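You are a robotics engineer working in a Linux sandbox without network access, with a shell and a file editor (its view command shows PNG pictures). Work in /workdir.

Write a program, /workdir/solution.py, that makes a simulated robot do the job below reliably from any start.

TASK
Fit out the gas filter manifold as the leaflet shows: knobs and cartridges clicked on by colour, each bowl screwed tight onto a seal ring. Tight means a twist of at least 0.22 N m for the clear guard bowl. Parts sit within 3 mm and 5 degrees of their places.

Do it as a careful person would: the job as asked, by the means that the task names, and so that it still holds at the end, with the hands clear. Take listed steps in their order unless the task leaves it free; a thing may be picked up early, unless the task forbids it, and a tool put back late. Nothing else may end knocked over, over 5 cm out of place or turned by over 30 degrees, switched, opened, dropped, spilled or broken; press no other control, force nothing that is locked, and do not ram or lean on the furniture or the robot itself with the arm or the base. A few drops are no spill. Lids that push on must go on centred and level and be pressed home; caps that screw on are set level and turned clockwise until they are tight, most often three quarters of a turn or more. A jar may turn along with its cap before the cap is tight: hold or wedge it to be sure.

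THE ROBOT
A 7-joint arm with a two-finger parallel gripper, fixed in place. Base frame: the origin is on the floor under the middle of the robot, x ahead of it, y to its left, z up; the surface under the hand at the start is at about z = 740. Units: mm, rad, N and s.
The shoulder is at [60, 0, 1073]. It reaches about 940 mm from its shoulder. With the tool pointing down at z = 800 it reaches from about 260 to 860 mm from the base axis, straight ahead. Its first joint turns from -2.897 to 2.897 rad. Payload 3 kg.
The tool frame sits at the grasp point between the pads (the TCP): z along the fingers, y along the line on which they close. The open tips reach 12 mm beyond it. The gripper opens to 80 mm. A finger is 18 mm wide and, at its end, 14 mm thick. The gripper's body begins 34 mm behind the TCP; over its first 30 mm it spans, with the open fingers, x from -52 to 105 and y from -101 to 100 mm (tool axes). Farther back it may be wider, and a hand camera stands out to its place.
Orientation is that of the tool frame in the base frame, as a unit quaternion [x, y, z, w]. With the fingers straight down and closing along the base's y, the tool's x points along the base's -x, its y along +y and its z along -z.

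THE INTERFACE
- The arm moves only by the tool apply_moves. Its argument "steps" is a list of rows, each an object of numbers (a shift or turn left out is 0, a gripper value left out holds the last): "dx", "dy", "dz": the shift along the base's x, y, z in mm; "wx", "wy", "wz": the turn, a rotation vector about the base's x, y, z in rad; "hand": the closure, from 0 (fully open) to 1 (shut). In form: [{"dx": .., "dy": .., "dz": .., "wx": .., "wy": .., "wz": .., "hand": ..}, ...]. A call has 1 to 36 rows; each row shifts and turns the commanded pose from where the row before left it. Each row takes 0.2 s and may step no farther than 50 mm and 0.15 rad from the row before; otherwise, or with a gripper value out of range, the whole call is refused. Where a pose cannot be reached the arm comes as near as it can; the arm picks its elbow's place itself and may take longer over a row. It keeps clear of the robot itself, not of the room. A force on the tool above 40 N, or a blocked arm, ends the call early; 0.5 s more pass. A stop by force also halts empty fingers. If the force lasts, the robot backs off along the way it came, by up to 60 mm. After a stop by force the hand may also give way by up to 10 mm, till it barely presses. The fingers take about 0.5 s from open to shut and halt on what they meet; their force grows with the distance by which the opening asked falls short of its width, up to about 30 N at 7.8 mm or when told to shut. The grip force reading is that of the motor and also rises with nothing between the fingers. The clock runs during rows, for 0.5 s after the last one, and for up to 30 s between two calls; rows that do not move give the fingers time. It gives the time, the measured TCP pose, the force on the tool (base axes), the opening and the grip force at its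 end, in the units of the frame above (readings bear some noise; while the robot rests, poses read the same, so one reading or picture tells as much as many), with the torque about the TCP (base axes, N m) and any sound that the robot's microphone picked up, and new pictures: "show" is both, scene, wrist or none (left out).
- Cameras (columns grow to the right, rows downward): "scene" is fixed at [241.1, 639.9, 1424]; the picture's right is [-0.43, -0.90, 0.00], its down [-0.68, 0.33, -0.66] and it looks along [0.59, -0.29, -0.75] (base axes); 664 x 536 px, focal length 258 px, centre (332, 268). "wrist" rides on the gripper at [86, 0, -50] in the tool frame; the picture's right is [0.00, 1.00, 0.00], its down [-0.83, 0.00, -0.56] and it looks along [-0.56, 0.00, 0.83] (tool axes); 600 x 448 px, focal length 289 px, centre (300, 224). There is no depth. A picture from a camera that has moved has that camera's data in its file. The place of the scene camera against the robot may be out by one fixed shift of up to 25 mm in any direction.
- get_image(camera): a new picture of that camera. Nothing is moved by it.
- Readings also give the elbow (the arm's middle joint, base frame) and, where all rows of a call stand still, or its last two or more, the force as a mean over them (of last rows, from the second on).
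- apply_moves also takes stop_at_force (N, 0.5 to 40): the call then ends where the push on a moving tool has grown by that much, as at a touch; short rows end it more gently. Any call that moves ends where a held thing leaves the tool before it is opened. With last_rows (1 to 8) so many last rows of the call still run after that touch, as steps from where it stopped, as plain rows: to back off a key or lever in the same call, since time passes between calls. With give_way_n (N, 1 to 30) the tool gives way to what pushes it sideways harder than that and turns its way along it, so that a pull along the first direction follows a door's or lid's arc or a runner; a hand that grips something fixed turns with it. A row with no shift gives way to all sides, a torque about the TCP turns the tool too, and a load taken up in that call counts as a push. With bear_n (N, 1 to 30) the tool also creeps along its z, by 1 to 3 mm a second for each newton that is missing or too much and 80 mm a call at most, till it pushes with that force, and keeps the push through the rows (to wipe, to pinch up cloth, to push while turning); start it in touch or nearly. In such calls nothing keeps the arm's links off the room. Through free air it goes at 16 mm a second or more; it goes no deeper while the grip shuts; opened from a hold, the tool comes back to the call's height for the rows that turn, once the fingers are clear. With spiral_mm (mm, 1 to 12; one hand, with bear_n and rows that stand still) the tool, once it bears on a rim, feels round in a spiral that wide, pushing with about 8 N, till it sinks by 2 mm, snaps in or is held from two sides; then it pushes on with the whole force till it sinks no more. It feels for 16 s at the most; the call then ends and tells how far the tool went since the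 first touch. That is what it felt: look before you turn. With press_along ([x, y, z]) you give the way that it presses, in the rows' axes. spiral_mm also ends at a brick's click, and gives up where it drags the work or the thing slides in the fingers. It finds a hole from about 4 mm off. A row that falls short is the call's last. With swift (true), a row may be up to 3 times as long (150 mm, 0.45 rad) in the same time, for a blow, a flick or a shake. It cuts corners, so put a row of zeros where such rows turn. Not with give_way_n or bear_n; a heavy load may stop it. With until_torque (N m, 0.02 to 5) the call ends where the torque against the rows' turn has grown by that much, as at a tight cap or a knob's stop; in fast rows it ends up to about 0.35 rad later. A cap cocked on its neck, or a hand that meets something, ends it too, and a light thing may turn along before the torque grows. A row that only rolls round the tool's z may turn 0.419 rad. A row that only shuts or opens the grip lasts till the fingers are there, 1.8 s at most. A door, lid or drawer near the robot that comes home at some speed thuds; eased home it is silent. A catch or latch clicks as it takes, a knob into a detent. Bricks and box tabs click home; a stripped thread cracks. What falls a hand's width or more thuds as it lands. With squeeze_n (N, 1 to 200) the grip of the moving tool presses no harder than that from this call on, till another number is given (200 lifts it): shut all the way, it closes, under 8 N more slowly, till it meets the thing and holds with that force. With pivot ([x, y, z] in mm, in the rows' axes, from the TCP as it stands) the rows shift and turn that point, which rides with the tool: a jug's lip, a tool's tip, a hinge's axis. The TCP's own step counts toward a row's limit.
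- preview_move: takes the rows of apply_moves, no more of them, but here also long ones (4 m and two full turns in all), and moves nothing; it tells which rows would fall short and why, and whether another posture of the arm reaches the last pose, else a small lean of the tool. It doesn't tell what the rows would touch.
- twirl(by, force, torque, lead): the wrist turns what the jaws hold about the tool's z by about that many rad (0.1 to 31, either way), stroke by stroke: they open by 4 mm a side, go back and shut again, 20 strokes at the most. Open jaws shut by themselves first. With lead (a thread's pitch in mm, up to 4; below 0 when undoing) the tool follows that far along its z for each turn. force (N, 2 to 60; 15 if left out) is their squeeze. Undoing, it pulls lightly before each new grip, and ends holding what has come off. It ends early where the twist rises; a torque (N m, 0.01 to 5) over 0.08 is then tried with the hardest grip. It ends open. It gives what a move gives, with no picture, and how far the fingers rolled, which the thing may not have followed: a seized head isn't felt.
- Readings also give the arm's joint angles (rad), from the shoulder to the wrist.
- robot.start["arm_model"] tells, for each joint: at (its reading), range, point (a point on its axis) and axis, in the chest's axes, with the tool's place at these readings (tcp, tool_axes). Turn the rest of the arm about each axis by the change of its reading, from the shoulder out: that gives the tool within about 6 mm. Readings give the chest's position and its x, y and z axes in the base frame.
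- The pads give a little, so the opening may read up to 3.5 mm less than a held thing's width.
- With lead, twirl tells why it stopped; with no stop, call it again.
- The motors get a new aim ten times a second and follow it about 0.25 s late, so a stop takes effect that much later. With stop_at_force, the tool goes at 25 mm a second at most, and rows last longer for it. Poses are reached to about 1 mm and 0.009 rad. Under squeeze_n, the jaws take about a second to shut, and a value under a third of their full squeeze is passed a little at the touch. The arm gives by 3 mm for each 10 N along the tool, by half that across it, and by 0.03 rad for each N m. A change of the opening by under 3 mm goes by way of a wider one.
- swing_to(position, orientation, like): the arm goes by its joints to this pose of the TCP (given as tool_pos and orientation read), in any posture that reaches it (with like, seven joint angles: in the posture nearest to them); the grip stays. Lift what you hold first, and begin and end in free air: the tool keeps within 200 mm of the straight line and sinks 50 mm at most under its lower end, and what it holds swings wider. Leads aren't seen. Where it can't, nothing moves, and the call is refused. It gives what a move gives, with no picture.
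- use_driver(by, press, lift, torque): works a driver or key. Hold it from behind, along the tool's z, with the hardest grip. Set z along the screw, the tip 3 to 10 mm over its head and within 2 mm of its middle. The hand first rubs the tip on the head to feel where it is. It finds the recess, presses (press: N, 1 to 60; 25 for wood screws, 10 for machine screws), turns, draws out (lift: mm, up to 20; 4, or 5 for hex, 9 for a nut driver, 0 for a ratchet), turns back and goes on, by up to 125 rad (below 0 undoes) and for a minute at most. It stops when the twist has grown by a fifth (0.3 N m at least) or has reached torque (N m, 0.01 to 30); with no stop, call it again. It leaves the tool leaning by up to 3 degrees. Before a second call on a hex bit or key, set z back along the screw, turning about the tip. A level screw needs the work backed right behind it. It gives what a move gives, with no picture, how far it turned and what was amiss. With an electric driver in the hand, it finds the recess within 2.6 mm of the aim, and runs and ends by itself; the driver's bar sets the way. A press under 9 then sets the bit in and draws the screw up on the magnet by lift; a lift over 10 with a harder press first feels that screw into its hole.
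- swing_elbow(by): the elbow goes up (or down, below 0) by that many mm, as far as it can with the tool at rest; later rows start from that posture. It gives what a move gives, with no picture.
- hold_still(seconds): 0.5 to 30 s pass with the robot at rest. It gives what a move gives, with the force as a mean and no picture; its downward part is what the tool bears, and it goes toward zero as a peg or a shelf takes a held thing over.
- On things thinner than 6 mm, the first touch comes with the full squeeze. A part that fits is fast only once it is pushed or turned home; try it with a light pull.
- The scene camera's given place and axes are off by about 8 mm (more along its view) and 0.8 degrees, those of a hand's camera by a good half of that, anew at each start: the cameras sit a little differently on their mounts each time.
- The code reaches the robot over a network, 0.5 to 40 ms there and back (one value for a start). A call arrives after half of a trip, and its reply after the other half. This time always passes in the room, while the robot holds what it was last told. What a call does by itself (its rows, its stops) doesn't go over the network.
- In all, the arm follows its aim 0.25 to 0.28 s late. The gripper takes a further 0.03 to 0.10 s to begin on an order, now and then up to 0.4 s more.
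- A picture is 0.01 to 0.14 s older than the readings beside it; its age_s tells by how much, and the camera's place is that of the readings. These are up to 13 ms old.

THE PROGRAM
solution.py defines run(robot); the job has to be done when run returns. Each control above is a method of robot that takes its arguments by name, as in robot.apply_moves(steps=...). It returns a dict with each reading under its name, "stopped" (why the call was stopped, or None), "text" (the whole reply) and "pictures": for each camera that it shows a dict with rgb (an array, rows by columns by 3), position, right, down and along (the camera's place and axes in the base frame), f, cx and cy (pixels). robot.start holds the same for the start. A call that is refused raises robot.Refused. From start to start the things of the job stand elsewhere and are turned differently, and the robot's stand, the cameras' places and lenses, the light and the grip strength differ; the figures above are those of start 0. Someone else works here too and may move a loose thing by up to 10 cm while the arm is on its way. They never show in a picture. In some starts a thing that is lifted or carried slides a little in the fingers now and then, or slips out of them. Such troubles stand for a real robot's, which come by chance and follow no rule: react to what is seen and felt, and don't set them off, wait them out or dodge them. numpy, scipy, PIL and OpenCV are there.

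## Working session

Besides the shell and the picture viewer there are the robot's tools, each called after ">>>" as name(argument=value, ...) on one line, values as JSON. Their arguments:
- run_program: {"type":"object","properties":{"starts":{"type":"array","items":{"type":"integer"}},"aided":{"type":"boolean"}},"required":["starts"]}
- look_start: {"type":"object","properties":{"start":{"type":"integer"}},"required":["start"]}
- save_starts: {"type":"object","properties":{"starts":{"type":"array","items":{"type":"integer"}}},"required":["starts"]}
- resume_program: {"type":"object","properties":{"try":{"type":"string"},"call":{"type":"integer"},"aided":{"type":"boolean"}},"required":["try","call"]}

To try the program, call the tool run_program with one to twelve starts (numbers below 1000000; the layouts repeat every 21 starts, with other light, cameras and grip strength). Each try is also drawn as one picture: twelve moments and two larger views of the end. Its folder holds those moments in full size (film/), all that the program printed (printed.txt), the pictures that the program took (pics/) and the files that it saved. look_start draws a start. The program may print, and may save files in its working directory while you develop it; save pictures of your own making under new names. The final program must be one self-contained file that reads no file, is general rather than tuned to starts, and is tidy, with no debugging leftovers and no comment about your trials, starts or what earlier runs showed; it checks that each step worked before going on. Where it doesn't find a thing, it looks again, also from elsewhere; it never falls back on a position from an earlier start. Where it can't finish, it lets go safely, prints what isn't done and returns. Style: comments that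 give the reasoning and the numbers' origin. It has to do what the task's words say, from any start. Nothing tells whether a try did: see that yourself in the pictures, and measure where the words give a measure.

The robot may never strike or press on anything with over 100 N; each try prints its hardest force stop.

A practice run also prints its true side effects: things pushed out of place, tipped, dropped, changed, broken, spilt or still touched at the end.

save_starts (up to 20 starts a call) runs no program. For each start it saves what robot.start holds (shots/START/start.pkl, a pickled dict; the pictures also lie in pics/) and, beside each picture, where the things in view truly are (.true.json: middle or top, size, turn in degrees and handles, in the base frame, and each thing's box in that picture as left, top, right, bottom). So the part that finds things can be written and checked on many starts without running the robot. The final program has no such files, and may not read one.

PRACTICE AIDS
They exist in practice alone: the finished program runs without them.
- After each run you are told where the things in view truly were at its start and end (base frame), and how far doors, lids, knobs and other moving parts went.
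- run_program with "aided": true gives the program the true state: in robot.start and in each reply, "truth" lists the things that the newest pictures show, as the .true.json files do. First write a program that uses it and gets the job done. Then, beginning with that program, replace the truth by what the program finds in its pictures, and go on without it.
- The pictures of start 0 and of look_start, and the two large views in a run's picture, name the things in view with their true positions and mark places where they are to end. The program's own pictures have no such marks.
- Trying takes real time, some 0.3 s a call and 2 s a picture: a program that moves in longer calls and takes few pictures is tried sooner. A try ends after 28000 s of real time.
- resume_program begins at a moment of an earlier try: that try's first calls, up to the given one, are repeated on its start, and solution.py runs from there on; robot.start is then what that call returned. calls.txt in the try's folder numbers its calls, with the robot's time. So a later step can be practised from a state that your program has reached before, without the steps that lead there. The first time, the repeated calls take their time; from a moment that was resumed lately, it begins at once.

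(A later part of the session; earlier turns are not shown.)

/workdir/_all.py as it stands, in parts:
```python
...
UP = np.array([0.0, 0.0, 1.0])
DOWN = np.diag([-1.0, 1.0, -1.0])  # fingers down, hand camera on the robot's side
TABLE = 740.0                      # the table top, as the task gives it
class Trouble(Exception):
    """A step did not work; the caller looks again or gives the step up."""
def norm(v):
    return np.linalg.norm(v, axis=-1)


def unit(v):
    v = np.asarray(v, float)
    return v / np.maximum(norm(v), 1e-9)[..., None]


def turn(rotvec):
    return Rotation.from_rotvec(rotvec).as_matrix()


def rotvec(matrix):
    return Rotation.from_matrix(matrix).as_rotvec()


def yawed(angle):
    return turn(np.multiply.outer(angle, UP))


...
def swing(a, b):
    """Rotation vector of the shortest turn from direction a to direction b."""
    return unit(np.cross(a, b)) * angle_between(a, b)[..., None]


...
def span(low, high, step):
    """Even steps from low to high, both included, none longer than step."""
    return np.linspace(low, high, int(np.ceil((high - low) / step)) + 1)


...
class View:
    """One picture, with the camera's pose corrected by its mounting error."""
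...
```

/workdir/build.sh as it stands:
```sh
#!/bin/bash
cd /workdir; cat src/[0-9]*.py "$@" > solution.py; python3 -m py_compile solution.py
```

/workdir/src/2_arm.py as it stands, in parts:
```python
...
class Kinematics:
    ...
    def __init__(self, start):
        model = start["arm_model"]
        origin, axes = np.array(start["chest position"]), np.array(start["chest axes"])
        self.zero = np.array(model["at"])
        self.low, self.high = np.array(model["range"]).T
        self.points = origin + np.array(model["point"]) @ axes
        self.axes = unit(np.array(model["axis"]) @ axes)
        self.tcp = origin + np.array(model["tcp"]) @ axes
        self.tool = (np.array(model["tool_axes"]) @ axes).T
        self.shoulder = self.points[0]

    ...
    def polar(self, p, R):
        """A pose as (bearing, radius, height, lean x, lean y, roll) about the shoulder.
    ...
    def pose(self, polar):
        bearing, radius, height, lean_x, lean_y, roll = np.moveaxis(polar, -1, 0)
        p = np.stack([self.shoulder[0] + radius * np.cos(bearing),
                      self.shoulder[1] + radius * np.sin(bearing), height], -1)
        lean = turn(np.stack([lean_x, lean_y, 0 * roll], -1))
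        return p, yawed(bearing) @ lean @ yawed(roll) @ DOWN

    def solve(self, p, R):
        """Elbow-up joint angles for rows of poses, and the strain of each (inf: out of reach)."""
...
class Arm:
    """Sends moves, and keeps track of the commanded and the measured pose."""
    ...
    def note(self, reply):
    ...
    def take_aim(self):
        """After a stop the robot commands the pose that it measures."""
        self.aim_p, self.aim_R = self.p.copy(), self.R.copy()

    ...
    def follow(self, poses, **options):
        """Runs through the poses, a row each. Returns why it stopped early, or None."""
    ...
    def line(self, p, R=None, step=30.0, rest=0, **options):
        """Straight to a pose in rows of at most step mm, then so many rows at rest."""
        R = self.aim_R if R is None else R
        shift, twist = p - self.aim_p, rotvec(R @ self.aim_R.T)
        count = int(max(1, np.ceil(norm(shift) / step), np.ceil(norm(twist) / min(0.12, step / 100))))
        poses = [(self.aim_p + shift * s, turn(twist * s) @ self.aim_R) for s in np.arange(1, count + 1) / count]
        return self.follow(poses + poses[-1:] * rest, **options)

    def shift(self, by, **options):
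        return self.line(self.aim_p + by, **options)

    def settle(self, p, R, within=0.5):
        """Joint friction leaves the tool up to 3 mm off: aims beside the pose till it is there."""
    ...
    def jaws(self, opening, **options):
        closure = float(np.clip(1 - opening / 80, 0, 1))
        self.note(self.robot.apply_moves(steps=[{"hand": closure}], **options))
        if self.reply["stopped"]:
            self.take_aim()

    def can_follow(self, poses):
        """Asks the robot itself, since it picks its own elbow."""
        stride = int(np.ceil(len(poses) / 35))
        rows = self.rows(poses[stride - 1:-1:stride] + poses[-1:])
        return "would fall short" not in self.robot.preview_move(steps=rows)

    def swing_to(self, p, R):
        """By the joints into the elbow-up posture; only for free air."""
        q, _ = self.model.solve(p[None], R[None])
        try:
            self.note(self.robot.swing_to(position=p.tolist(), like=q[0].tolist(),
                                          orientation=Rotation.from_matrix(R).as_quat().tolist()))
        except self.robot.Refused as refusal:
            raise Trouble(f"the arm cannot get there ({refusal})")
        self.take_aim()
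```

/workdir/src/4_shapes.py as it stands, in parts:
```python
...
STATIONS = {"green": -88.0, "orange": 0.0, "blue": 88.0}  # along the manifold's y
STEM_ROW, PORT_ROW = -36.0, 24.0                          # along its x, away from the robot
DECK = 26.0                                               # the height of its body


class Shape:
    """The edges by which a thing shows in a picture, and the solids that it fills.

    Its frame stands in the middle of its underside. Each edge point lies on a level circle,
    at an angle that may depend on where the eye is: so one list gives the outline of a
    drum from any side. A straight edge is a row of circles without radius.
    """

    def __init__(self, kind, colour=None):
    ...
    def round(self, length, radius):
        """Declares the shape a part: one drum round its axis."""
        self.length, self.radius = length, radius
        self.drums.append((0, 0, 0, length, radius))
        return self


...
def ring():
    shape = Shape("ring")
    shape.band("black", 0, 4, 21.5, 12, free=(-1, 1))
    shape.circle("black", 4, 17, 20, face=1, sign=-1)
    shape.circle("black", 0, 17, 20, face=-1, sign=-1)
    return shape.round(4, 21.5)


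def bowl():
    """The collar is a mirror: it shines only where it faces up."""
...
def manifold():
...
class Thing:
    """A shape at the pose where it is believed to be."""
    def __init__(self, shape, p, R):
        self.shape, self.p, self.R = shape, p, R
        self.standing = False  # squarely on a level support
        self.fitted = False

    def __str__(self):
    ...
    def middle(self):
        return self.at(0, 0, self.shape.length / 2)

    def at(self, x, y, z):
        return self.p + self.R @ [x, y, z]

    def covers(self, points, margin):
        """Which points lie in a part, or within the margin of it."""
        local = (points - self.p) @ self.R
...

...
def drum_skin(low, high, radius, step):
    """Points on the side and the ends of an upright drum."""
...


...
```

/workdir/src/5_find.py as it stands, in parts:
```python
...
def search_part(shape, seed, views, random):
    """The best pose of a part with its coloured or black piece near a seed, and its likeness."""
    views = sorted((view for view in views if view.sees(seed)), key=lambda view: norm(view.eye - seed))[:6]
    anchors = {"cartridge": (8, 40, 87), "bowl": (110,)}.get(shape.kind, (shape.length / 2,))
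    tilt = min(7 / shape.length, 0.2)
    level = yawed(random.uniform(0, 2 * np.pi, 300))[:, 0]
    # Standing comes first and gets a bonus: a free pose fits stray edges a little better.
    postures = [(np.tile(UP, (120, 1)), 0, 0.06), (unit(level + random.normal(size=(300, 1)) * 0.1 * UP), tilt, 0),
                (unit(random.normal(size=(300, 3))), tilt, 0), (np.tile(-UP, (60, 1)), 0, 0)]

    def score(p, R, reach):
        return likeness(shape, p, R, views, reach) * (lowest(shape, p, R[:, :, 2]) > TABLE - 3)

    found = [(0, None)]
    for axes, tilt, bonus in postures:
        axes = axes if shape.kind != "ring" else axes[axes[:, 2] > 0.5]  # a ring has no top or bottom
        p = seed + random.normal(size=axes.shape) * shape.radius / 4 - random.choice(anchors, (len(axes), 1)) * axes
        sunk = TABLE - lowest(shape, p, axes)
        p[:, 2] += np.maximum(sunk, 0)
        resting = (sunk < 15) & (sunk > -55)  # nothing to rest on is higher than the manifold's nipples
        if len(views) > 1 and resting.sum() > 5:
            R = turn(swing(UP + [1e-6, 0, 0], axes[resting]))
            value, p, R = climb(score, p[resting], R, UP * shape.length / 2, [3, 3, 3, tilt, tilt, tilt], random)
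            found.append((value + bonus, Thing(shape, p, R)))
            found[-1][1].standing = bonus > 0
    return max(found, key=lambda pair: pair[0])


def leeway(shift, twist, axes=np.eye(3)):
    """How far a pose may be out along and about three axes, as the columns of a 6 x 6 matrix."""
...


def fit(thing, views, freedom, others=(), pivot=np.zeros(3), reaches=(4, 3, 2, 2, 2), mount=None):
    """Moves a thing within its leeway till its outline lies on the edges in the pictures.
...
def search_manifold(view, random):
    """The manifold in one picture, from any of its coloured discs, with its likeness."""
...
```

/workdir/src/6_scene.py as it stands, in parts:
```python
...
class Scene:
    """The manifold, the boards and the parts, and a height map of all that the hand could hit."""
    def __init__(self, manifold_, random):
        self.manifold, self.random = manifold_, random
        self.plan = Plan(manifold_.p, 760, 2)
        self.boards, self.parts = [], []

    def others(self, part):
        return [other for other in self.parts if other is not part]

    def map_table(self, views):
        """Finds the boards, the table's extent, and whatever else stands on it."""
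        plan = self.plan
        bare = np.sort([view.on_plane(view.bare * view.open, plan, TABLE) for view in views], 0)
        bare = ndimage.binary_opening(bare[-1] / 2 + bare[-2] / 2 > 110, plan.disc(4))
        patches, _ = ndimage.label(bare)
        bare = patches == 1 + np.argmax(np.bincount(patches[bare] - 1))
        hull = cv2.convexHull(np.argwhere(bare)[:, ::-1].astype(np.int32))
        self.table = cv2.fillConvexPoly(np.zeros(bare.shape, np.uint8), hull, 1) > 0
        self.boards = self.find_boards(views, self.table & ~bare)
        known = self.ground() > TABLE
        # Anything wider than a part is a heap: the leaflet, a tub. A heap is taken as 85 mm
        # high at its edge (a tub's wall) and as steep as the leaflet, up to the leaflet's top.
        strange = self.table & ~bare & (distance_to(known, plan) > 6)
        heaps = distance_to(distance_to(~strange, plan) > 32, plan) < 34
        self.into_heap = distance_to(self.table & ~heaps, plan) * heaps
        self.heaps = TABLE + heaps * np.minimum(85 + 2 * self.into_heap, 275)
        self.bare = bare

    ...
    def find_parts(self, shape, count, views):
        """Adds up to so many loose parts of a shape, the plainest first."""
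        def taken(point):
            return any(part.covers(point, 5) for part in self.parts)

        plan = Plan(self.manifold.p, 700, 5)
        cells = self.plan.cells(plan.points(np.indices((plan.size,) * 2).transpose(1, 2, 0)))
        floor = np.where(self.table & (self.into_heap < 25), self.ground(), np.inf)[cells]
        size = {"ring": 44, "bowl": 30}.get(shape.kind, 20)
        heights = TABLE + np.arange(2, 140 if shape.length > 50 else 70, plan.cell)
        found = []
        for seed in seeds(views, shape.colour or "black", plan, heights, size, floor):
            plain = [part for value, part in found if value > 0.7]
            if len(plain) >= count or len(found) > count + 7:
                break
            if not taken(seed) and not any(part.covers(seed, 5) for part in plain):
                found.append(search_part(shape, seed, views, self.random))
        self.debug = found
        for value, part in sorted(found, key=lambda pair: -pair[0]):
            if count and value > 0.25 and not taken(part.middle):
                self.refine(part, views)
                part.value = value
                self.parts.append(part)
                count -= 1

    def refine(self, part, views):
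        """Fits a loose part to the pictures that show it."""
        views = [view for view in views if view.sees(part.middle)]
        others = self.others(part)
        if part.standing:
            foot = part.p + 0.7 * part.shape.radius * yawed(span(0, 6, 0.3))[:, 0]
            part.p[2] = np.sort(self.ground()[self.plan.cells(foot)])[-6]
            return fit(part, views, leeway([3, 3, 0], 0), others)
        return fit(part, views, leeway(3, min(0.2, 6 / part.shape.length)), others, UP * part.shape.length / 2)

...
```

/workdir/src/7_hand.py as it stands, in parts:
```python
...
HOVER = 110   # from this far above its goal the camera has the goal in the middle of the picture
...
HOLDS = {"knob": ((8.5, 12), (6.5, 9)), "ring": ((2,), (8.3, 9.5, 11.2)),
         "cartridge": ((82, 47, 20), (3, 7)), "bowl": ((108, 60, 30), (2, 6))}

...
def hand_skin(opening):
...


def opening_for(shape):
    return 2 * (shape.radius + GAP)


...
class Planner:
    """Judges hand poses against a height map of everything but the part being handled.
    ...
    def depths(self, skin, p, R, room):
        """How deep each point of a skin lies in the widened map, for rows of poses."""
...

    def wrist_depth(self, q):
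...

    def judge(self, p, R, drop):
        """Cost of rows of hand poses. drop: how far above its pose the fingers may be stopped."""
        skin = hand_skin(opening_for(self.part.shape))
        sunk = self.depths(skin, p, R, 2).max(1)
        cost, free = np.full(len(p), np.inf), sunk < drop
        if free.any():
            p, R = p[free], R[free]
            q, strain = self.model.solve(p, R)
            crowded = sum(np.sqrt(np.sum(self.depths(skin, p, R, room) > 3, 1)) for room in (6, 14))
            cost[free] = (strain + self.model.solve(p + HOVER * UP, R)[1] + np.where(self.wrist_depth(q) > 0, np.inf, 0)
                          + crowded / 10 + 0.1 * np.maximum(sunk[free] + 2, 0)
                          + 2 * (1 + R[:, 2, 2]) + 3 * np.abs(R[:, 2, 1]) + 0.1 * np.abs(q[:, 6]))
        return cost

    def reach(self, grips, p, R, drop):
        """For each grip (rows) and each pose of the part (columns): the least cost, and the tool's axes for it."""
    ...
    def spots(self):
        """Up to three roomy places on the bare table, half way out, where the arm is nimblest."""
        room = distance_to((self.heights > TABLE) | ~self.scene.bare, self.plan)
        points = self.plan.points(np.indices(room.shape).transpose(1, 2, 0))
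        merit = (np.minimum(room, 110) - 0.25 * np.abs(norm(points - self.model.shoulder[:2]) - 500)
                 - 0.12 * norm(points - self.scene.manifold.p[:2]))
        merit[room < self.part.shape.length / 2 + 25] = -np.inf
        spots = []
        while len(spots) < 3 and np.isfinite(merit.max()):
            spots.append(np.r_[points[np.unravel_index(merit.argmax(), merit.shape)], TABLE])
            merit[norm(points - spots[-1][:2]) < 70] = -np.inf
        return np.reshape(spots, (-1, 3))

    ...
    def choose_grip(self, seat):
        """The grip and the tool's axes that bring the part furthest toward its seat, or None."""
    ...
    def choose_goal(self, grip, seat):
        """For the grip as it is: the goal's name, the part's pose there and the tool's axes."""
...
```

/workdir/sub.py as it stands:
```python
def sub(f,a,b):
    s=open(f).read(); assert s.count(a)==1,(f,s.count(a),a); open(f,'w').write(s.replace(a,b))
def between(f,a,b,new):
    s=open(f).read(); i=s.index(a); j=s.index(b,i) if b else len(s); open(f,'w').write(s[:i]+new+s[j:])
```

```bash
cd /workdir; python3 - <<'E'
from sub import *
f='src/7_hand.py'
sub(f,'''        merit[room < self.part.shape.length / 2 + 25] = -np.inf
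''','''        merit[(room < self.part.shape.length / 2 + 25) | (radius > 700)] = -np.inf
''')
between(f,"        merit = (np.minimum(room","        merit[(room",'''        radius = norm(points - self.model.shoulder[:2])
        merit = np.minimum(room, 110) - 0.25 * np.abs(radius - 500) - 0.12 * norm(points - self.scene.manifold.p[:2])
''')
sub(f,'''    def judge(self, p, R, drop):''','''    def ways(self, start, goal, skin):
        """Yields paths in polar form, straight and then with the arm drawn in, that rise 25 mm clear of all."""
        ends = self.model.polar(*start), self.model.polar(*goal)
        drawn_in = [[end[0], 500, max(end[2], TABLE + 200), 0, 0, end[5]] for end in ends]
        for corners in (ends, (ends[0], *drawn_in, ends[1])):
            path = np.concatenate([np.linspace(a, b, 60) for a, b in zip(corners, corners[1:])])
            p, R = self.model.pose(path)
            depth = np.maximum(self.depths(skin, p, R, 30).max(1) + 25, self.wrist_depth(self.model.solve(p, R)[0]))
            z = ndimage.maximum_filter1d(p[:, 2] + np.maximum(depth, 0), 7, mode="nearest")
            path[:, 2] = np.minimum(np.maximum.accumulate(z), np.maximum.accumulate(z[::-1])[::-1])  # one hump
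            yield path

    def judge(self, p, R, drop):''')
f='src/2_arm.py'
between(f,"    def can_follow","    def swing_to",'''    def sweep(self, path):
        """Straight up to a path in polar form and along it. Returns False, unmoved, if it is out of reach."""
        p, R = self.model.pose(path)
        cost = np.maximum(norm(np.diff(p, axis=0)) / 40, norm(rotvec(R[1:] @ R[:-1].transpose(0, 2, 1))) / 0.13)
        done = np.r_[0, np.cumsum(cost + 1e-6)]
        rows = np.stack([np.interp(span(0, done[-1], 1), done, column) for column in path.T], 1)
        poses = list(zip(*self.model.pose(rows)))
        stride = int(np.ceil(len(poses) / 35))
        if "would fall short" in self.robot.preview_move(steps=self.rows(poses[:-1:stride] + poses[-1:])):
            return False
        stopped = (norm(poses[0][0] - self.aim_p) > 2 and self.line(*poses[0])) or self.follow(poses[1:])
        if stopped:
            raise Trouble(f"the arm was stopped on its way ({stopped})")
        # The robot's own choice of elbow drifts sideways over many moves, till poses fall out of reach.
        if abs(self.reply["joint angles"][2] - self.model.solve(self.p[None], self.R[None])[0][0, 2]) > 0.4:
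            self.shift(40 * UP)
            self.swing_to(self.aim_p, self.aim_R)
            self.line(*poses[-1])
        return True

''')
f='src/4_shapes.py'
sub(f,'''        self.fitted = False
''','''        self.seat = None       # once fitted: its place in the manifold's frame
        self.views = []        # close pictures that bear its pose out
''')
sub(f,'''class Shape:''','''# For each kind of part, in the leaflet's order: its row, the height of its underside when it is
# home, and how far above that it first has to pass over its stem, boss or nipple.
SEATS = {"knob": (STEM_ROW, DECK + 6, 10), "ring": (PORT_ROW, DECK, 12),
         "cartridge": (PORT_ROW, DECK + 12, 10), "bowl": (PORT_ROW, DECK + 4, 8)}


class Shape:''')
sub(f,'''DECK = 26.0                                               # the height of its body

''','''DECK = 26.0                                               # the height of its body
''')
f='src/5_find.py'
sub(f,"(np.tile(UP, (120, 1)), 0, 0.06)","(np.tile(UP, (120, 1)), 0, 0.09)")
f='src/6_scene.py'
sub(f,'''        self.debug = found
''','')
sub(f,'''                part.value = value
''','')
sub(f,"value > 0.25 and","value > 0.55 and")
sub(f,'''        self.boards, self.parts = [], []
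''','''        self.boards, self.parts = [], []
        self.heaps = TABLE + 130  # till the table is mapped, a bowl may stand anywhere
''')
sub(f,'''    def map_table(self, views):''','''    def loose(self):
        return [part for part in self.parts if not part.seat]

    def free_seats(self, kind):
        """The places, by colour and in the manifold's frame, that still lack a part of this kind."""
        seats = {colour: (SEATS[kind][0], y, SEATS[kind][1]) for colour, y in STATIONS.items()}
        return {colour: seat for colour, seat in seats.items() if all(part.seat != seat for part in self.parts)}

    def move_fitted(self):
        """Fitted parts go along with the manifold."""
        for part in self.parts:
            if part.seat:
                part.p, part.R = self.manifold.at(*part.seat), self.manifold.R

    def in_the_way(self, part):
        """On the manifold, or lying so near its ports that the palm will not pass the fitted cartridges."""
        x, y, _ = ((part.p + np.outer([0, 0.5, 1], part.shape.length * part.axis) - self.manifold.p) @ self.manifold.R).T
        over = (np.abs(x) < 58 + part.shape.radius) & (np.abs(y) < 140 + part.shape.radius)
        return over.any() or (not part.standing and np.hypot(x[1] - PORT_ROW, max(abs(y[1]) - 88, 0)) < 150)

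    def likeness(self, thing, views):
        return likeness(thing.shape, thing.p[None], thing.R[None], views, 2.5, self.others(thing))[0]

    def map_table(self, views):''')
sub(f,'''        if part.standing:
            foot''','''        reaches = (6, 4, 3, 2, 2)
        if part.standing:
            foot''')
sub(f,"leeway([3, 3, 0], 0), others)","leeway([3, 3, 0], 0), others, reaches=reaches)")
sub(f,"others, UP * part.shape.length / 2)","others,\n                   UP * part.shape.length / 2, reaches)")
E
cat > src/8_job.py <<'E'
# ---------------------------------------------------------------------------
# The job
# ---------------------------------------------------------------------------

# Headings (from the shoulder's line of sight), slants and distances of the camera.
CALIBRATION = ((0, 0.55, 330), (1.2, 0.55, 290), (1.2, 0.2, 290), (-1.2, 0.2, 290), (-1.2, 0.55, 290))
WIDE = ((-1.1, 0.55, 370), (0, 0.7, 380), (0, 0.25, 370), (1.1, 0.55, 370))
CLOSE = ((-1.3, 0.6, 230), (0, 0.75, 230), (0, 0.2, 230), (1.3, 0.6, 230))
TIGHT = 0.3  # N m: the task's 0.22 with room for the error of the reading


class Job:
    def __init__(self, robot):
        self.robot, self.arm = robot, Arm(robot)
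        self.random = np.random.default_rng(0)
        self.mount = np.zeros(6)
        self.scene = None
        self.part = self.grip = None  # the part in the hand, and its pose in the tool frame
        picture = robot.start["pictures"]["wrist"]
        self.eye = (picture["position"] - self.arm.p) @ self.arm.R
        self.sight = np.array(picture["along"]) @ self.arm.R

    # Moving and looking

    def planner(self, part):
        return Planner(self.scene, self.arm.model, part)

    def travel(self, p, R):
        """To a pose, or to as near above it as leaves room all round."""
        arm, skin = self.arm, hand_skin(self.arm.width)
        if self.part:
            skin = np.r_[skin, self.grip.p + drum_skin(0, self.part.shape.length, self.part.shape.radius, 8) @ self.grip.R.T]
        if not any(map(arm.sweep, self.planner(self.part).ways((arm.aim_p, arm.aim_R), (p, R), skin))):
            raise Trouble("the arm finds no way there")

    def lower(self, p, R, step=5.0):
        """A short move among things, that ends at a touch."""
        if self.arm.line(p, R, step, stop_at_force=5):
            raise Trouble(f"the hand was stopped ({self.arm.reply['stopped']})")

    def look(self):
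        arm = self.arm
        arm.shift(np.zeros(3), show="wrist")  # a row at rest, since a picture is older than the readings
        if self.part:
            self.part.p, self.part.R = arm.p + arm.R @ self.grip.p, arm.R @ self.grip.R
        return View(arm.reply["pictures"]["wrist"], arm, self.mount)

    def look_round(self, target, vantages):
        """Pictures of a point from several sides; flatter ones where the arm does not reach over it."""
        model, views = self.arm.model, []
        bearing = model.polar(target, DOWN)[0]
        for heading, slant, distance in vantages:
            tips = np.arctan2(-self.sight[0], self.sight[2]) - slant - span(0, 0.9, 0.1)
            R = yawed(bearing + heading) @ turn(np.outer(tips, [0, 1, 0])) @ DOWN
            p = target - R @ (self.eye + distance * self.sight)
            for easy in np.flatnonzero(model.solve(p, R)[1] < 1)[:1]:
                try:
                    self.travel(p[easy], R[easy])
                    views.append(self.look())
                except Trouble as trouble:
                    print(f"One view is left out: {trouble}.")
        return views

    # Finding

    def find_manifold(self):
        """Pans over the table till the manifold shows; seen from five sides it also calibrates the camera."""
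        arm = self.arm
        for bearing in (None, 0.5, 1.0, -0.5, 0, -1.0, 1.5, -1.5):
            if bearing is not None:  # at a height that clears the leaflet
                path = np.linspace(arm.model.polar(arm.aim_p, arm.aim_R), [bearing, 480, 0, 0, 0, 0], 40)
                path[:, 2] = TABLE + 320
                arm.sweep(path)
            value, found = search_manifold(self.look(), self.random)
            if value < 0.45:  # other things reach 0.3
                continue
            found.p[2] = TABLE
            self.scene = self.scene or Scene(found, self.random)
            self.scene.manifold = found
            self.scene.move_fitted()
            views = self.look_round(found.at(0, 0, DECK), CALIBRATION)
            if len(views) > 2 and fit(found, views, leeway([20, 20, 0], [0, 0, 0.05]), self.scene.parts,
                                      reaches=(12, 9, 6, 4, 3, 2, 2, 2), mount=self.mount).min() > 0.45:
                self.scene.move_fitted()
                return views
        raise Trouble("the manifold is not to be found")

    def survey(self):
        """Maps the table: the parts lie about the boards on either side of the manifold."""
        views = self.find_manifold()
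        for side in (-1, 1):
            views += self.look_round(self.scene.manifold.at(20, 330 * side, 60), WIDE[::-side])
        self.scene.map_table(views)
        for shape, count in self.missing():
            self.scene.find_parts(shape, count, views)

    def missing(self):
        """Shapes of which parts are not accounted for, and how many; the plainest to see first."""
        needed = [(make(colour), 1) for make in (cartridge, knob) for colour in STATIONS] + [(ring(), 3), (bowl(), 3)]
        known = [(part.shape.kind, part.shape.colour) for part in self.scene.parts]
        counts = [(shape, count - known.count((shape.kind, shape.colour))) for shape, count in needed]
        return [(shape, count) for shape, count in counts if count > 0]

    def hunt(self, near):
        """Looks for the missing parts about a point, closely at first, and then all over the table."""
        scene = self.scene
        places = sorted((scene.manifold.at(x, y, 30) for x in (-150, 80) for y in (-450, -150, 150, 450)),
                        key=lambda place: norm(place - near))
        near = np.r_[near[:2], TABLE + 30]
        for place, vantages in [(near, CLOSE), (near, WIDE[::-1]), *((place, WIDE) for place in places)]:
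            if not self.missing():
                return
            views, known = self.look_round(place, vantages), len(scene.parts)
            for shape, count in self.missing() if len(views) > 1 else ():
                scene.find_parts(shape, count, views)
            for part in scene.parts[known:]:
                part.views = views if vantages is CLOSE and norm(part.middle - near) < 130 else []

    def find_again(self, part):
        """Forgets where a part was thought to be, and looks for it from there."""
        self.scene.parts.remove(part)
        self.hunt(part.middle)

    def measure_manifold(self, view):
        """It stands loose, so it is measured anew before each part goes on."""
        scene = self.scene
        share = fit(scene.manifold, [view], leeway([3, 3, 0], [0, 0, 0.02]), scene.parts, reaches=(8, 5, 3, 2, 2))[0]
        scene.move_fitted()
        if share < 0.35:
            self.find_manifold()
            raise Trouble("the manifold was not where it had been")

    def measure_grip(self, view):
        """A part may have slid in the fingers."""

    # Picking up

    def next_move(self, kind):
        """The part to take next, with its grip: one in the way, else one that is due; else a neighbour of these."""
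        scene, shoulder = self.scene, self.arm.model.shoulder
        due = sorted((part for part in scene.loose() if part.shape.kind == kind),
                     key=lambda part: (not part.standing, norm(part.p - shoulder)))
        for wanted in ([part for part in scene.loose() if scene.in_the_way(part)], due):
            gaps = {other: min(norm(other.middle - part.middle) for part in wanted)
                    for other in scene.loose() if wanted and other not in wanted}
            neighbours = sorted((other for other in gaps if gaps[other] < 170), key=lambda other: gaps[other] - other.middle[2])
            for part in wanted + neighbours:
                if not part.standing and not part.views:  # which way up it lies shows only from near by
                    self.find_again(part)
                    return None
                choice = self.planner(part).choose_grip(self.seat_for(part, kind))
                if choice:
                    return part, *choice
        raise Trouble(f"no {kind} can be gripped")

    def seat_for(self, part, kind):
        """The part as it would sit on the manifold; None if its turn has not come or something lies there."""
        scene = self.scene
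        for colour, place in scene.free_seats(kind).items():
            if part.shape.kind == kind and part.shape.colour in (colour, None):
                seat = Thing(part.shape, scene.manifold.at(*place), scene.manifold.R)
                seat.seat = place
                column = seat.p + np.outer(span(0, 100, 5), UP)
                if not any(other.covers(column, part.shape.radius + 3).any() for other in scene.loose() if other is not part):
                    return seat
        return None

    def pick(self, part, grip, R):
        arm, scene = self.arm, self.scene
        self.travel(part.p - R @ grip.p + HOVER * UP, R)
        arm.jaws(opening_for(part.shape))
        views = list(part.views)
        for height in (HOVER, 45):  # at 45 the tips are still above the part
            self.lower(part.p - R @ grip.p + height * UP, R)
            views.append(self.look())
            scene.refine(part, views)
            if scene.likeness(part, views[-1:]) < 0.4:
                self.find_again(part)
                raise Trouble(f"the {part} was not where it had been")
            R = turn(swing(R @ grip.axis, part.axis)) @ R
        p = part.p - R @ grip.p
        arm.settle(p + 45 * UP, R, 1.0)
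        if arm.shift(-45 * UP, step=4, stop_at_force=4) and arm.p[2] > p[2] + 3:
            arm.shift(20 * UP)
            self.find_again(part)
            raise Trouble(f"the fingers met something at the {part}")
        if not arm.reply["stopped"]:
            arm.settle(p, R, 0.8)
        # The pads will bring the part into the plane between them.
        axis = unit(part.axis @ arm.R * [1, 0, 1])
        self.part = part
        self.grip = Thing(part.shape, (part.p - arm.p) @ arm.R * [1, 0, 1], np.c_[np.cross([0, 1, 0], axis), [0, 1, 0], axis])
        arm.jaws(0, squeeze_n=200)
        self.check_grip()
        self.grip_view = self.look()
        if arm.shift(15 * UP, step=3, stop_at_force=12):
            self.check_grip()
            self.let_go()
            self.find_again(part)
            raise Trouble(f"the {part} is caught")

    def check_grip(self):
        """The opening reads up to 3.5 mm less than the width held, and a bowl is 5 thinner than its collar."""
        if self.part and not -10 < self.arm.width - 2 * self.part.shape.radius < 2.5:
            part = self.part
            self.let_go()
            self.find_again(part)
            raise Trouble(f"the {part} is not in the fingers")

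    def let_go(self):
        arm, part = self.arm, self.part
        part.p, part.R, part.views = arm.p + arm.R @ self.grip.p, arm.R @ self.grip.R, []
        arm.jaws(opening_for(part.shape))
        self.part = self.grip = None

    # Putting down

    def tool_for(self, goal, R):
        """The tool's pose, with its axes nearest to R, that brings the held part to a goal."""
        R = turn(swing(R @ self.grip.axis, goal.axis)) @ R
        return goal.p - R @ self.grip.p, R

    def put(self, kind):
        part = self.part
        name, goal, R = self.planner(part).choose_goal(self.grip, self.seat_for(part, kind) if part.standing else None)
        entry = SEATS[kind][2] if name == "seat" else 0
        p, R = self.tool_for(goal, R)
        self.travel(p + (entry + 35) * UP, R)
        for height in (None, entry + 12):
            if height:
                self.lower(np.r_[p[:2], self.arm.aim_p[2]], R)
                self.arm.settle(np.r_[p[:2], self.arm.p[2]], R, 1.0)
                self.lower(p + height * UP, R)
            view = self.look()
            self.measure_grip(view)
            if name == "seat":
                self.measure_manifold(view)
                goal = self.seat_for(part, kind)
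            p, R = self.tool_for(goal, R)
        if name == "seat":
            self.arm.settle(p + (entry + 3) * UP, R, 0.35)
            self.seat_part(goal, p, entry)
        else:
            self.set_down(name, p, R)

    def set_down(self, name, p, R):
        arm, part = self.arm, self.part
        arm.settle(p + 6 * UP, R, 1.0)
        arm.shift(-12 * UP, step=1, stop_at_force=2.5)
        self.check_grip()
        self.let_go()
        part.standing = name == "stand"
        if part.standing:
            part.p, part.R = np.r_[part.middle[:2], TABLE], np.eye(3)
        arm.shift(45 * UP, step=8)

    def seat_part(self, seat, p, entry):
        arm, part = self.arm, self.part
        kind = part.shape.kind
        arm.shift(-(entry + 8) * UP, step=1, stop_at_force=4)
        heard = arm.heard
        self.check_grip()
        if arm.p[2] - p[2] > {"bowl": 7.3}.get(kind, entry - 4):
            arm.shift(15 * UP, step=3)
            raise Trouble(f"the {part} did not go onto its seat")
        if kind in ("knob", "cartridge") and "snap" not in heard:
            arm.shift((p[2] - arm.p[2] - 9) * UP, step=0.7, stop_at_force=15)
            if "snap" not in arm.heard:
                arm.shift(20 * UP, step=3)
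                raise Trouble(f"the {part} did not click")
        if kind == "bowl":
            self.screw(seat)
        else:
            self.let_go()
        part.seat = seat.seat
        self.scene.move_fitted()
        arm.shift(50 * UP, step=8)
        view = self.look()
        self.measure_manifold(view)

    def screw(self, seat):
        arm = self.arm
        self.let_go()
        for _ in range(4):
            arm.note(self.robot.twirl(by=12, force=25, torque=TIGHT, lead=2))
            arm.take_aim()
            if arm.reply["stopped"]:
                break

    # The whole

    def fit_all(self, kind):
        for _ in range(20):
            if not self.scene.free_seats(kind):
                return
            try:
                self.check_grip()
                if not self.part:
                    if not any(part.shape.kind == kind for part in self.scene.loose()):
                        self.hunt(self.scene.manifold.p)
                    move = self.next_move(kind)
                    if not move:
                        continue
                    self.pick(*move)
                self.put(kind)
            except Trouble as trouble:
                print(f"Trying again: {trouble}.")
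        raise Trouble(f"not every {kind} is fitted")

    def run(self):
        self.arm.line(np.r_[self.arm.p[:2], max(self.arm.p[2], TABLE + 300)])
        self.survey()
        for kind in SEATS:
            self.fit_all(kind)
        self.arm.shift(60 * UP)


def run(robot):
    try:
        Job(robot).run()
    except Trouble as trouble:
        print(f"Not done: {trouble}.")
E
cat runs/012_start41/calls.txt | head -8; ls runs/012_start41 runs/012_start41/pics | head -30; grep -l twirl runs/*/calls.txt
```

```text
1 0.8 s apply_moves
2 3.1 s swing_to
3 6.4 s apply_moves
4 8.2 s swing_to
5 9.7 s apply_moves
6 12.5 s apply_moves
7 14.1 s apply_moves
8 18.7 s apply_moves
runs/012_start41:
calls.txt
film
film.png
log.pkl
notes.txt
pics
printed.txt
solution.py

runs/012_start41/pics:
000_scene.json
000_scene.png
000_wrist.json
000_wrist.png
003_wrist.json
003_wrist.png
006_wrist.json
006_wrist.png
007_wrist.json
007_wrist.png
009_wrist.json
009_wrist.png
010_wrist.json
010_wrist.png
012_wrist.json
012_wrist.png
013_wrist.json
013_wrist.png
016_wrist.json
runs/006_start2/calls.txt
```

```bash
cd /workdir; cat > dev_spy.py <<'E'


# ---- development logging ----
import pickle, traceback, time
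LOG=[]; NOTES=[]; STATE={'truth':None,'t':0,'n':0}
def strip(r):
    r=dict(r); r['pictures']={k:{a:b for a,b in v.items() if a!='rgb'} for k,v in r.get('pictures',{}).items()}; return r
def say(*a):
    line=f"[{STATE['n']:4d} {STATE['t']:6.0f}] "+' '.join(str(np.round(x,1).tolist()) if isinstance(x,np.ndarray) else f'{x:.2f}' if isinstance(x,float) else str(x) for x in a)
    NOTES.append(line)
    if STATE.get('echo'): _print(line)
_print=print
def print(*a):
    say('PRINT',*a)
    if not STATE.get('echo'): _print(*a)
class Spy:
    def __init__(s,robot): s.r=robot; s.start=robot.start; s.Refused=robot.Refused; LOG.append(('start',{},strip(robot.start)))
    def __getattr__(s,name):
        def call(**k):
            try: r=getattr(s.r,name)(**k)
            except s.r.Refused as e:
                LOG.append((name,k,str(e))); say('REFUSED',name,str(e)[:200]); raise
            LOG.append((name,k,strip(r))); STATE['n']=len(LOG)-1; STATE['t']=r.get('t',STATE['t'])
            if r.get('pictures') and 'truth' in r: STATE['truth']=r['truth']
            if r.get('heard'): say('heard',r['heard'])
            if r.get('stopped') and name!='preview_move': say('stop',name,r['stopped'][:70],np.array(r['contact_force']),'z',float(r['tool_pos'][2]))
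            if name=='twirl': say('twirl',r.get('fingers rolled'),r.get('strokes'),np.array(r['tool_pos']),r['ft_torque'])
            if name=='swing_to': say('swing')
            if 'would fall short' in r: say('short',str(r['would fall short'])[:150])
            return r
        return call
def truth_of(q):
    c=[t for t in STATE['truth'] or [] if t['name'].endswith(q.shape.kind) and (q.shape.colour is None or t['name'].startswith(q.shape.colour))]
    if not c: return ['(no truth)'] if STATE['truth'] else []
    mid=q.middle if q.shape.kind!='manifold' else q.at(0,0,24)
    t=min(c,key=lambda t:norm(mid-t['centre']))
    return ['err',mid-t['centre'],'tilt',round(float(np.degrees(np.arccos(min(1,q.axis[2])))),1),'/',t['tilt']]
def wrap(cls,name,before=None,after=None):
    f=getattr(cls,name)
    def g(s,*a,**k):
        if before: before(s,*a,**k)
        r=f(s,*a,**k)
        if after: after(s,r,*a,**k)
        return r
    setattr(cls,name,g)
def pol(j,p,R):
    o=j.arm.model.polar(p,R); return f"R{o[1]:.0f} out{-o[4]:.1f} sd{o[3]:.1f} roll{o[5]:.1f}"
def mf(j,p): return np.round((p-j.scene.manifold.p)@j.scene.manifold.R)
wrap(Job,'survey',after=lambda j,r:say('SURVEY',len(j.scene.parts),'mount',j.mount[:3],j.mount[3:]*1000,[f'{q}:{np.degrees(np.arccos(q.axis[2])):.0f}' for q in j.scene.parts if not q.standing]))
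wrap(Job,'pick',before=lambda j,q,g,R:say('PICK',q,mf(j,q.middle),'slant',round(np.degrees(np.arctan2(-g.axis[0],-g.axis[2]))),g.p,pol(j,q.p-R@g.p,R)),
     after=lambda j,r,q,g,R:say(' gripped w',float(j.arm.width),'grip',j.grip.p))
wrap(Job,'hunt',before=lambda j,p:say('HUNT',mf(j,p),[str(Thing(s,0,0)) for s,c in j.missing()]),after=lambda j,r,p:say(' found',j.scene.parts[-1],mf(j,j.scene.parts[-1].middle),j.scene.parts[-1].standing,*truth_of(j.scene.parts[-1]),'missing',len(j.missing())))
wrap(Scene,'likeness',after=lambda s,r,q,v:say('  like',q,float(r),*truth_of(q)))
wrap(Planner,'choose_goal',after=lambda s,r,g,seat:say('GOAL',r[0],np.round((r[1].middle-s.scene.manifold.p)@s.scene.manifold.R),round(float(np.degrees(np.arccos(r[1].axis[2]))))))
wrap(Job,'measure_grip',after=lambda j,r,v:say('  held',j.part,'w',float(j.arm.width),j.grip.p,*truth_of(j.part)))
wrap(Job,'measure_manifold',before=lambda j,v:STATE.update(m=j.scene.manifold.p.copy()),after=lambda j,r,v:say('  manifold moved',j.scene.manifold.p-STATE['m'],'share',float(STATE['share'][0]),*truth_of(j.scene.manifold)[:2]))
wrap(Job,'seat_part',before=lambda j,s,p,e:say('  insert miss',j.arm.p-p-(e+3)*UP),after=lambda j,r,s,p,e:say('SEATED',j.scene.parts and Thing(s.shape,0,0),'seat z',float(p[2]),*truth_of(s)))
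_fit=fit
def fit(*a,**k):
    STATE['share']=r=_fit(*a,**k)
    if k.get('mount') is not None: say('calibration shares',np.round(r*100))
    return r
_run=run
def run(robot):
    t0=time.time()
    try: _run(Spy(robot))
    except Exception:
        say(traceback.format_exc()); _print(traceback.format_exc()[-600:])
    say('END real',time.time()-t0)
    if not STATE.get('echo'):
        pickle.dump(LOG,open('log.pkl','wb')); open('notes.txt','w').write('\n'.join(NOTES)+'\n')
E
./build.sh dev_spy.py
```

```text
(no output)
```

>>> run_program(starts=[2,16], aided=true)

```text
start 2: the program ran to its end; ended at 622 s after 511 calls; force stops 0; side effects: gf bowl2 is still touched; picture: runs/013_start2/film.png
truly, at the start (base frame, mm): black seal ring middle [482.0, 544.0, 760.0], turned -90.0 degrees; black seal ring middle [482.0, 470.0, 760.0], turned -90.0 degrees; black seal ring middle [482.0, 396.0, 760.0], turned -90.0 degrees; blue valve knob middle [440.0, -143.0, 758.0], turned 92.0 degrees; blue oil cartridge middle [644.0, -194.0, 787.0], turned -88.0 degrees; clear guard bowl middle [631.0, 533.0, 799.0], turned 157.0 degrees; orange valve knob middle [433.0, -88.0, 758.0], turned -143.0 degrees; orange water cartridge middle [635.0, -240.0, 787.0], turned -116.0 degrees; clear guard bowl middle [655.0, 434.0, 799.0], turned -24.0 degrees; green valve knob middle [504.0, -320.0, 748.0], turned 167.0 degrees; green oxygen cartridge middle [641.0, -85.0, 787.0], turned -102.0 degrees; clear guard bowl middle [566.0, 396.0, 809.0], turned -90.0 degrees; filter manifold middle [560.0, 160.0, 764.0], turned -90.0 degrees; cartridge board middle [465.0, -141.0, 749.0], turned -98.0 degrees
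truly, at the end (base frame, mm): black seal ring middle [482.0, 544.0, 760.0], turned -90.0 degrees; black seal ring middle [482.0, 470.0, 760.0], turned -90.0 degrees; black seal ring middle [482.0, 396.0, 760.0], turned -90.0 degrees; blue oil cartridge middle [644.0, -194.0, 787.0], turned -88.0 degrees; clear guard bowl middle [631.0, 533.0, 799.0], turned 157.0 degrees; clear guard bowl middle [655.0, 434.0, 799.0], turned -24.0 degrees; green oxygen cartridge middle [641.0, -85.0, 787.0], turned -102.0 degrees; clear guard bowl middle [566.0, 396.0, 809.0], turned -92.0 degrees; bowl board middle [520.0, 470.0, 751.0], turned -90.0 degrees; filter manifold middle [560.0, 160.0, 764.0], turned -90.0 degrees
g as the tool got).
Trying again: the hand was stopped (stopped in row 13: the force on the tool changed by as much as was asked; the commanded pose now lies on the row's line, as far along as the tool got).
Trying again: the hand was stopped (stopped in row 12: the force on the tool changed by as much as was asked; the commanded pose now lies on the row's line, as far along as the tool got).
Trying again: the hand was stopped (stopped in row 12: the force on the tool changed by as much as was asked; the commanded pose now lies on the row's line, as far along as the tool got).
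Trying again: the hand was stopped (stopped in row 12: the force on the tool changed by as much as was asked; the commanded pose now lies on the row's line, as far along as the tool got).
Trying again: the hand was stopped (stopped in row 12: the force on the tool changed by as much as was asked; the commanded pose now lies on the row's line, as far along as the tool got).
Trying again: the hand was stopped (stopped in row 12: the force on the tool changed by as much as was asked; the commanded pose now lies on the row's line, as far along as the tool got).
Trying again: the hand was stopped (stopped in row 12: the force on the tool changed by as much as was asked; the commanded pose now lies on the row's line, as far along as the tool got).
Trying again: the hand was stopped (stopped in row 13: the force on the tool changed by as much as was asked; the commanded pose now lies on the row's line, as far along as the tool got).
Trying again: the hand was stopped (stopped in row 12: the force on the tool changed by as much as was asked; the commanded pose now lies on the row's line, as far along as the tool got).
Trying again: the hand was stopped (stopped in row 12: the force on the tool changed by as much as was asked; the commanded pose now lies on the row's line, as far along as the tool got).
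Trying again: the hand was stopped (stopped in row 13: the force on the tool changed by as much as was asked; the commanded pose now lies on the row's line, as far along as the tool got).
Trying again: the hand was stopped (stopped in row 12: the force on the tool changed by as much as was asked; the commanded pose now lies on the row's line, as far along as the tool got).
Trying again: the hand was stopped (stopped in row 12: the force on the tool changed by as much as was asked; the commanded pose now lies on the row's line, as far along as the tool got).
Not done: not every ring is fitted.

start 16: the program ran to its end; ended at 413 s after 307 calls; force stops 0; side effects: gf bowl2 is still touched; picture: runs/013_start16/film.png
truly, at the start (base frame, mm): black seal ring middle [508.0, 598.0, 760.0], turned -84.0 degrees; black seal ring middle [515.0, 524.0, 760.0], turned -84.0 degrees; black seal ring middle [523.0, 451.0, 760.0], turned -84.0 degrees; blue valve knob middle [549.0, -56.0, 758.0], turned 78.0 degrees; blue oil cartridge middle [708.0, -90.0, 787.0], turned 52.0 degrees; clear guard bowl middle [716.0, 557.0, 799.0], turned -157.0 degrees; orange valve knob middle [483.0, -2.0, 758.0], turned 131.0 degrees; orange water cartridge middle [688.0, -214.0, 787.0], turned -36.0 degrees; clear guard bowl middle [686.0, 490.0, 799.0], turned -172.0 degrees; green valve knob middle [520.0, -199.0, 758.0], turned 65.0 degrees; green oxygen cartridge middle [701.0, 5.0, 787.0], turned -103.0 degrees; clear guard bowl middle [607.0, 460.0, 809.0], turned -84.0 degrees; filter manifold middle [610.0, 210.0, 764.0], turned -90.0 degrees
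truly, at the end (base frame, mm): black seal ring middle [508.0, 598.0, 760.0], turned -84.0 degrees; black seal ring middle [515.0, 524.0, 760.0], turned -84.0 degrees; black seal ring middle [523.0, 451.0, 760.0], turned -84.0 degrees; blue valve knob middle [573.0, 298.0, 781.0], turned 108.0 degrees; blue oil cartridge middle [708.0, -90.0, 787.0], turned 52.0 degrees; clear guard bowl middle [716.0, 557.0, 799.0], turned -157.0 degrees; orange valve knob middle [573.0, 210.0, 781.0], turned 162.0 degrees; orange water cartridge middle [688.0, -214.0, 787.0], turned -36.0 degrees; clear guard bowl middle [686.0, 490.0, 799.0], turned -172.0 degrees; green valve knob middle [573.0, 122.0, 781.0], turned 116.0 degrees; green oxygen cartridge middle [701.0, 5.0, 787.0], turned -103.0 degrees; clear guard bowl middle [607.0, 461.0, 810.0], turned -88.0 degrees; bowl board middle [553.0, 528.0, 751.0], turned -84.0 degrees; filter manifold middle [609.0, 210.0, 764.0], turned -90.0 degrees
g as the tool got).
Trying again: the hand was stopped (stopped in row 13: the force on the tool changed by as much as was asked; the commanded pose now lies on the row's line, as far along as the tool got).
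Trying again: the hand was stopped (stopped in row 13: the force on the tool changed by as much as was asked; the commanded pose now lies on the row's line, as far along as the tool got).
Trying again: the hand was stopped (stopped in row 12: the force on the tool changed by as much as was asked; the commanded pose now lies on the row's line, as far along as the tool got).
Trying again: the hand was stopped (stopped in row 12: the force on the tool changed by as much as was asked; the commanded pose now lies on the row's line, as far along as the tool got).
Trying again: the hand was stopped (stopped in row 12: the force on the tool changed by as much as was asked; the commanded pose now lies on the row's line, as far along as the tool got).
Trying again: the hand was stopped (stopped in row 12: the force on the tool changed by as much as was asked; the commanded pose now lies on the row's line, as far along as the tool got).
Trying again: the hand was stopped (stopped in row 13: the force on the tool changed by as much as was asked; the commanded pose now lies on the row's line, as far along as the tool got).
Trying again: the hand was stopped (stopped in row 12: the force on the tool changed by as much as was asked; the commanded pose now lies on the row's line, as far along as the tool got).
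Trying again: the hand was stopped (stopped in row 12: the force on the tool changed by as much as was asked; the commanded pose now lies on the row's line, as far along as the tool got).
Trying again: the hand was stopped (stopped in row 13: the force on the tool changed by as much as was asked; the commanded pose now lies on the row's line, as far along as the tool got).
Trying again: the hand was stopped (stopped in row 13: the force on the tool changed by as much as was asked; the commanded pose now lies on the row's line, as far along as the tool got).
Trying again: the hand was stopped (stopped in row 12: the force on the tool changed by as much as was asked; the commanded pose now lies on the row's line, as far along as the tool got).
Trying again: the hand was stopped (stopped in row 12: the force on the tool changed by as much as was asked; the commanded pose now lies on the row's line, as far along as the tool got).
Not done: not every ring is fitted.
```

```bash
cd /workdir; head -75 runs/013_start16/notes.txt | cut -c1-190
```

```text
[  17     19] calibration shares [82.0, 80.0, 83.0, 85.0, 84.0]
[  22     26] swing
[  45     51] SURVEY 12 mount [4.0, 1.7, 0.3] [1.7, -0.7, 3.1] []
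[  45     51] PICK orange knob [-127.0, -212.0, 18.0] slant 0 [0.0, 0.0, 15.0] R423 out0.0 sd0.0 roll0.0
[  50     84]   like orange knob 1.00 err [0.4, 0.1, 0.5] tilt 0.00 / 0
[  52     88]   like orange knob 1.00 err [0.4, 0.1, 0.5] tilt 0.00 / 0
[  60     98]  gripped w 23.70 grip [0.4, -0.0, 15.2]
[  60     98] GOAL seat [-36.0, 0.0, 40.0] 0
[  64    103]   held orange knob w 23.70 [0.4, -0.0, 15.2] err [-0.5, 0.2, -0.5] tilt 0.40 / 0
[  64    103]   manifold moved [-0.2, -0.2, 0.0] share 0.80 err [-0.4, -0.3, 0.0]
[  68    107]   held orange knob w 23.70 [0.4, -0.0, 15.2] err [0.2, 0.3, -0.4] tilt 0.40 / 0
[  68    107]   manifold moved [-0.1, -0.1, 0.0] share 0.80 err [-0.4, -0.4, 0.0]
[  73    113]   insert miss [-0.9, -0.1, 0.2]
[  74    116] heard snap
[  74    116] stop apply_moves stopped in row 15: the force on the tool changed by as much as was ask [0.7, 1.1, -0.2] z 787.00
[  77    120]   manifold moved [-0.2, -0.0, 0.0] share 0.78 err [-0.7, -0.4, 0.0]
[  77    120] SEATED orange knob seat z 787.20 err [-0.4, -0.5, -0.5] tilt 0.00 / 0
[  77    120] PICK blue knob [-62.0, -265.0, 18.0] slant 0 [0.0, 0.0, 15.0] R492 out0.0 sd0.0 roll0.1
[  82    127]   like blue knob 1.00 err [-0.4, -0.2, 0.5] tilt 0.00 / 0
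[  84    132]   like blue knob 1.00 err [-0.3, -0.2, 0.5] tilt 0.00 / 0
[  88    138]  gripped w 23.30 grip [-0.6, 0.0, 15.0]
[  88    138] GOAL seat [-36.0, 88.0, 40.0] 0
[  92    143]   held blue knob w 23.30 [-0.6, 0.0, 15.0] err [-0.0, 0.0, -0.3] tilt 0.20 / 0
[  92    143]   manifold moved [0.2, -0.2, 0.0] share 0.76 err [-0.5, -0.6, 0.0]
[  95    146]   held blue knob w 23.30 [-0.6, 0.0, 15.0] err [-0.0, -0.2, -0.1] tilt 0.20 / 0
[  95    146]   manifold moved [0.0, 0.1, 0.0] share 0.80 err [-0.5, -0.5, 0.0]
[ 100    152]   insert miss [0.5, 0.6, 0.8]
[ 101    156] heard snap
[ 101    156] stop apply_moves stopped in row 17: the force on the tool changed by as much as was ask [0.1, -0.2, -0.1] z 786.90
[ 104    159]   manifold moved [-0.1, -0.2, 0.0] share 0.71 err [-0.6, -0.7, 0.0]
[ 104    159] SEATED blue knob seat z 787.00 err [0.3, -0.6, -0.5] tilt 0.00 / 0
[ 104    159] PICK green knob [-91.0, -408.0, 18.0] slant 0 [0.0, 0.0, 15.0] R501 out0.0 sd0.0 roll-0.1
[ 108    168] swing
[ 112    171]   like green knob 1.00 err [-0.6, -0.3, 0.5] tilt 0.00 / 0
[ 114    176]   like green knob 1.00 err [-0.5, -0.2, 0.5] tilt 0.00 / 0
[ 119    183]  gripped w 23.70 grip [0.0, -0.0, 15.0]
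[ 119    183] GOAL seat [-36.0, -88.0, 40.0] 0
[ 122    186] stop apply_moves stopped in row 9: the held thing left the tool; the commanded pose is  [0.1, 1.3, 0.4] z 823.80
[ 122    186] PRINT Trying again: the arm was stopped on its way (stopped in row 9: the held thing left the tool; the commanded pose is now the measured one).
[ 123    187] HUNT [-30.0, -150.0, 77.0] ['green knob']
[ 136    203]  found green knob [-53.0, -311.0, 18.0] True err [0.1, -0.1, 0.5] tilt 0.00 / 0 missing 0
[ 136    203] PRINT Trying again: the green knob is not in the fingers.
[ 136    203] PICK green knob [-53.0, -311.0, 18.0] slant 0 [0.0, 0.0, 15.0] R509 out0.0 sd0.0 roll-0.1
[ 141    212]   like green knob 1.00 err [-0.1, 0.1, 0.5] tilt 0.00 / 0
[ 143    216]   like green knob 1.00 err [-0.0, 0.1, 0.5] tilt 0.00 / 0
[ 152    228]  gripped w 23.40 grip [-0.2, -0.0, 14.6]
[ 152    228] GOAL seat [-36.0, -88.0, 40.0] 0
[ 156    231]   held green knob w 23.40 [-0.2, -0.0, 14.6] err [0.6, 0.1, -0.5] tilt 0.30 / 0
[ 156    231]   manifold moved [-0.2, 0.3, 0.0] share 0.71 err [-0.9, -0.4, 0.0]
[ 161    237]   held green knob w 23.40 [-0.2, -0.0, 14.6] err [-0.3, 0.4, 0.2] tilt 0.00 / 0
[ 161    237]   manifold moved [-0.2, -0.1, 0.0] share 0.73 err [-1.1, -0.5, 0.0]
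[ 163    240]   insert miss [0.1, -0.2, -0.0]
[ 164    244] heard snap
[ 164    244] stop apply_moves stopped in row 15: the force on the tool changed by as much as was ask [-0.3, 1.2, -1.6] z 786.60
[ 167    247]   manifold moved [0.1, -0.1, 0.0] share 0.68 err [0.0, -0.6, 0.0]
[ 167    247] SEATED green knob seat z 786.60 err [0.2, -0.6, -0.5] tilt 0.00 / 0
[ 167    247] PICK ring [-93.0, 314.0, 20.0] slant 0 [0.0, 0.0, 13.2] R693 out0.0 sd-0.0 roll-0.1
[ 173    255]   like ring 0.79 err [0.6, -0.3, -0.0] tilt 0.00 / 0
[ 174    258] stop apply_moves stopped in row 12: the force on the tool changed by as much as was ask [-0.2, 0.0, 1.1] z 834.30
[ 174    258] PRINT Trying again: the hand was stopped (stopped in row 12: the force on the tool changed by as much as was asked; the commanded pose now lies on the row's line, as far along 
[ 174    258] PICK ring [-92.0, 315.0, 20.0] slant 0 [0.0, 0.0, 13.2] R694 out0.0 sd-0.0 roll-0.1
[ 180    263]   like ring 0.84 err [0.4, -0.2, -0.0] tilt 0.00 / 0
[ 181    266] stop apply_moves stopped in row 13: the force on the tool changed by as much as was ask [-0.3, -0.5, 1.1] z 834.60
[ 181    266] PRINT Trying again: the hand was stopped (stopped in row 13: the force on the tool changed by as much as was asked; the commanded pose now lies on the row's line, as far along 
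[ 181    266] PICK ring [-93.0, 315.0, 20.0] slant 0 [0.0, 0.0, 13.2] R694 out0.0 sd-0.0 roll-0.1
[ 187    271]   like ring 0.81 err [0.4, -0.5, -0.0] tilt 0.00 / 0
[ 188    275] stop apply_moves stopped in row 12: the force on the tool changed by as much as was ask [0.1, -0.4, 0.3] z 834.10
[ 188    275] PRINT Trying again: the hand was stopped (stopped in row 12: the force on the tool changed by as much as was asked; the commanded pose now lies on the row's line, as far along 
[ 188    275] PICK ring [-93.0, 314.0, 20.0] slant 0 [0.0, 0.0, 13.2] R694 out0.0 sd-0.0 roll-0.1
[ 194    280]   like ring 0.79 err [0.5, -0.2, -0.0] tilt 0.00 / 0
[ 195    283] stop apply_moves stopped in row 12: the force on the tool changed by as much as was ask [-0.3, -0.1, 0.1] z 835.50
[ 195    283] PRINT Trying again: the hand was stopped (stopped in row 12: the force on the tool changed by as much as was asked; the commanded pose now lies on the row's line, as far along 
[ 195    283] PICK ring [-93.0, 315.0, 20.0] slant 0 [0.0, 0.0, 13.2] R694 out0.0 sd-0.0 roll-0.1
[ 201    288]   like ring 0.84 err [0.4, -0.4, -0.0] tilt 0.00 / 0
[ 202    291] stop apply_moves stopped in row 12: the force on the tool changed by as much as was ask [-0.4, -0.8, 0.3] z 835.00
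```

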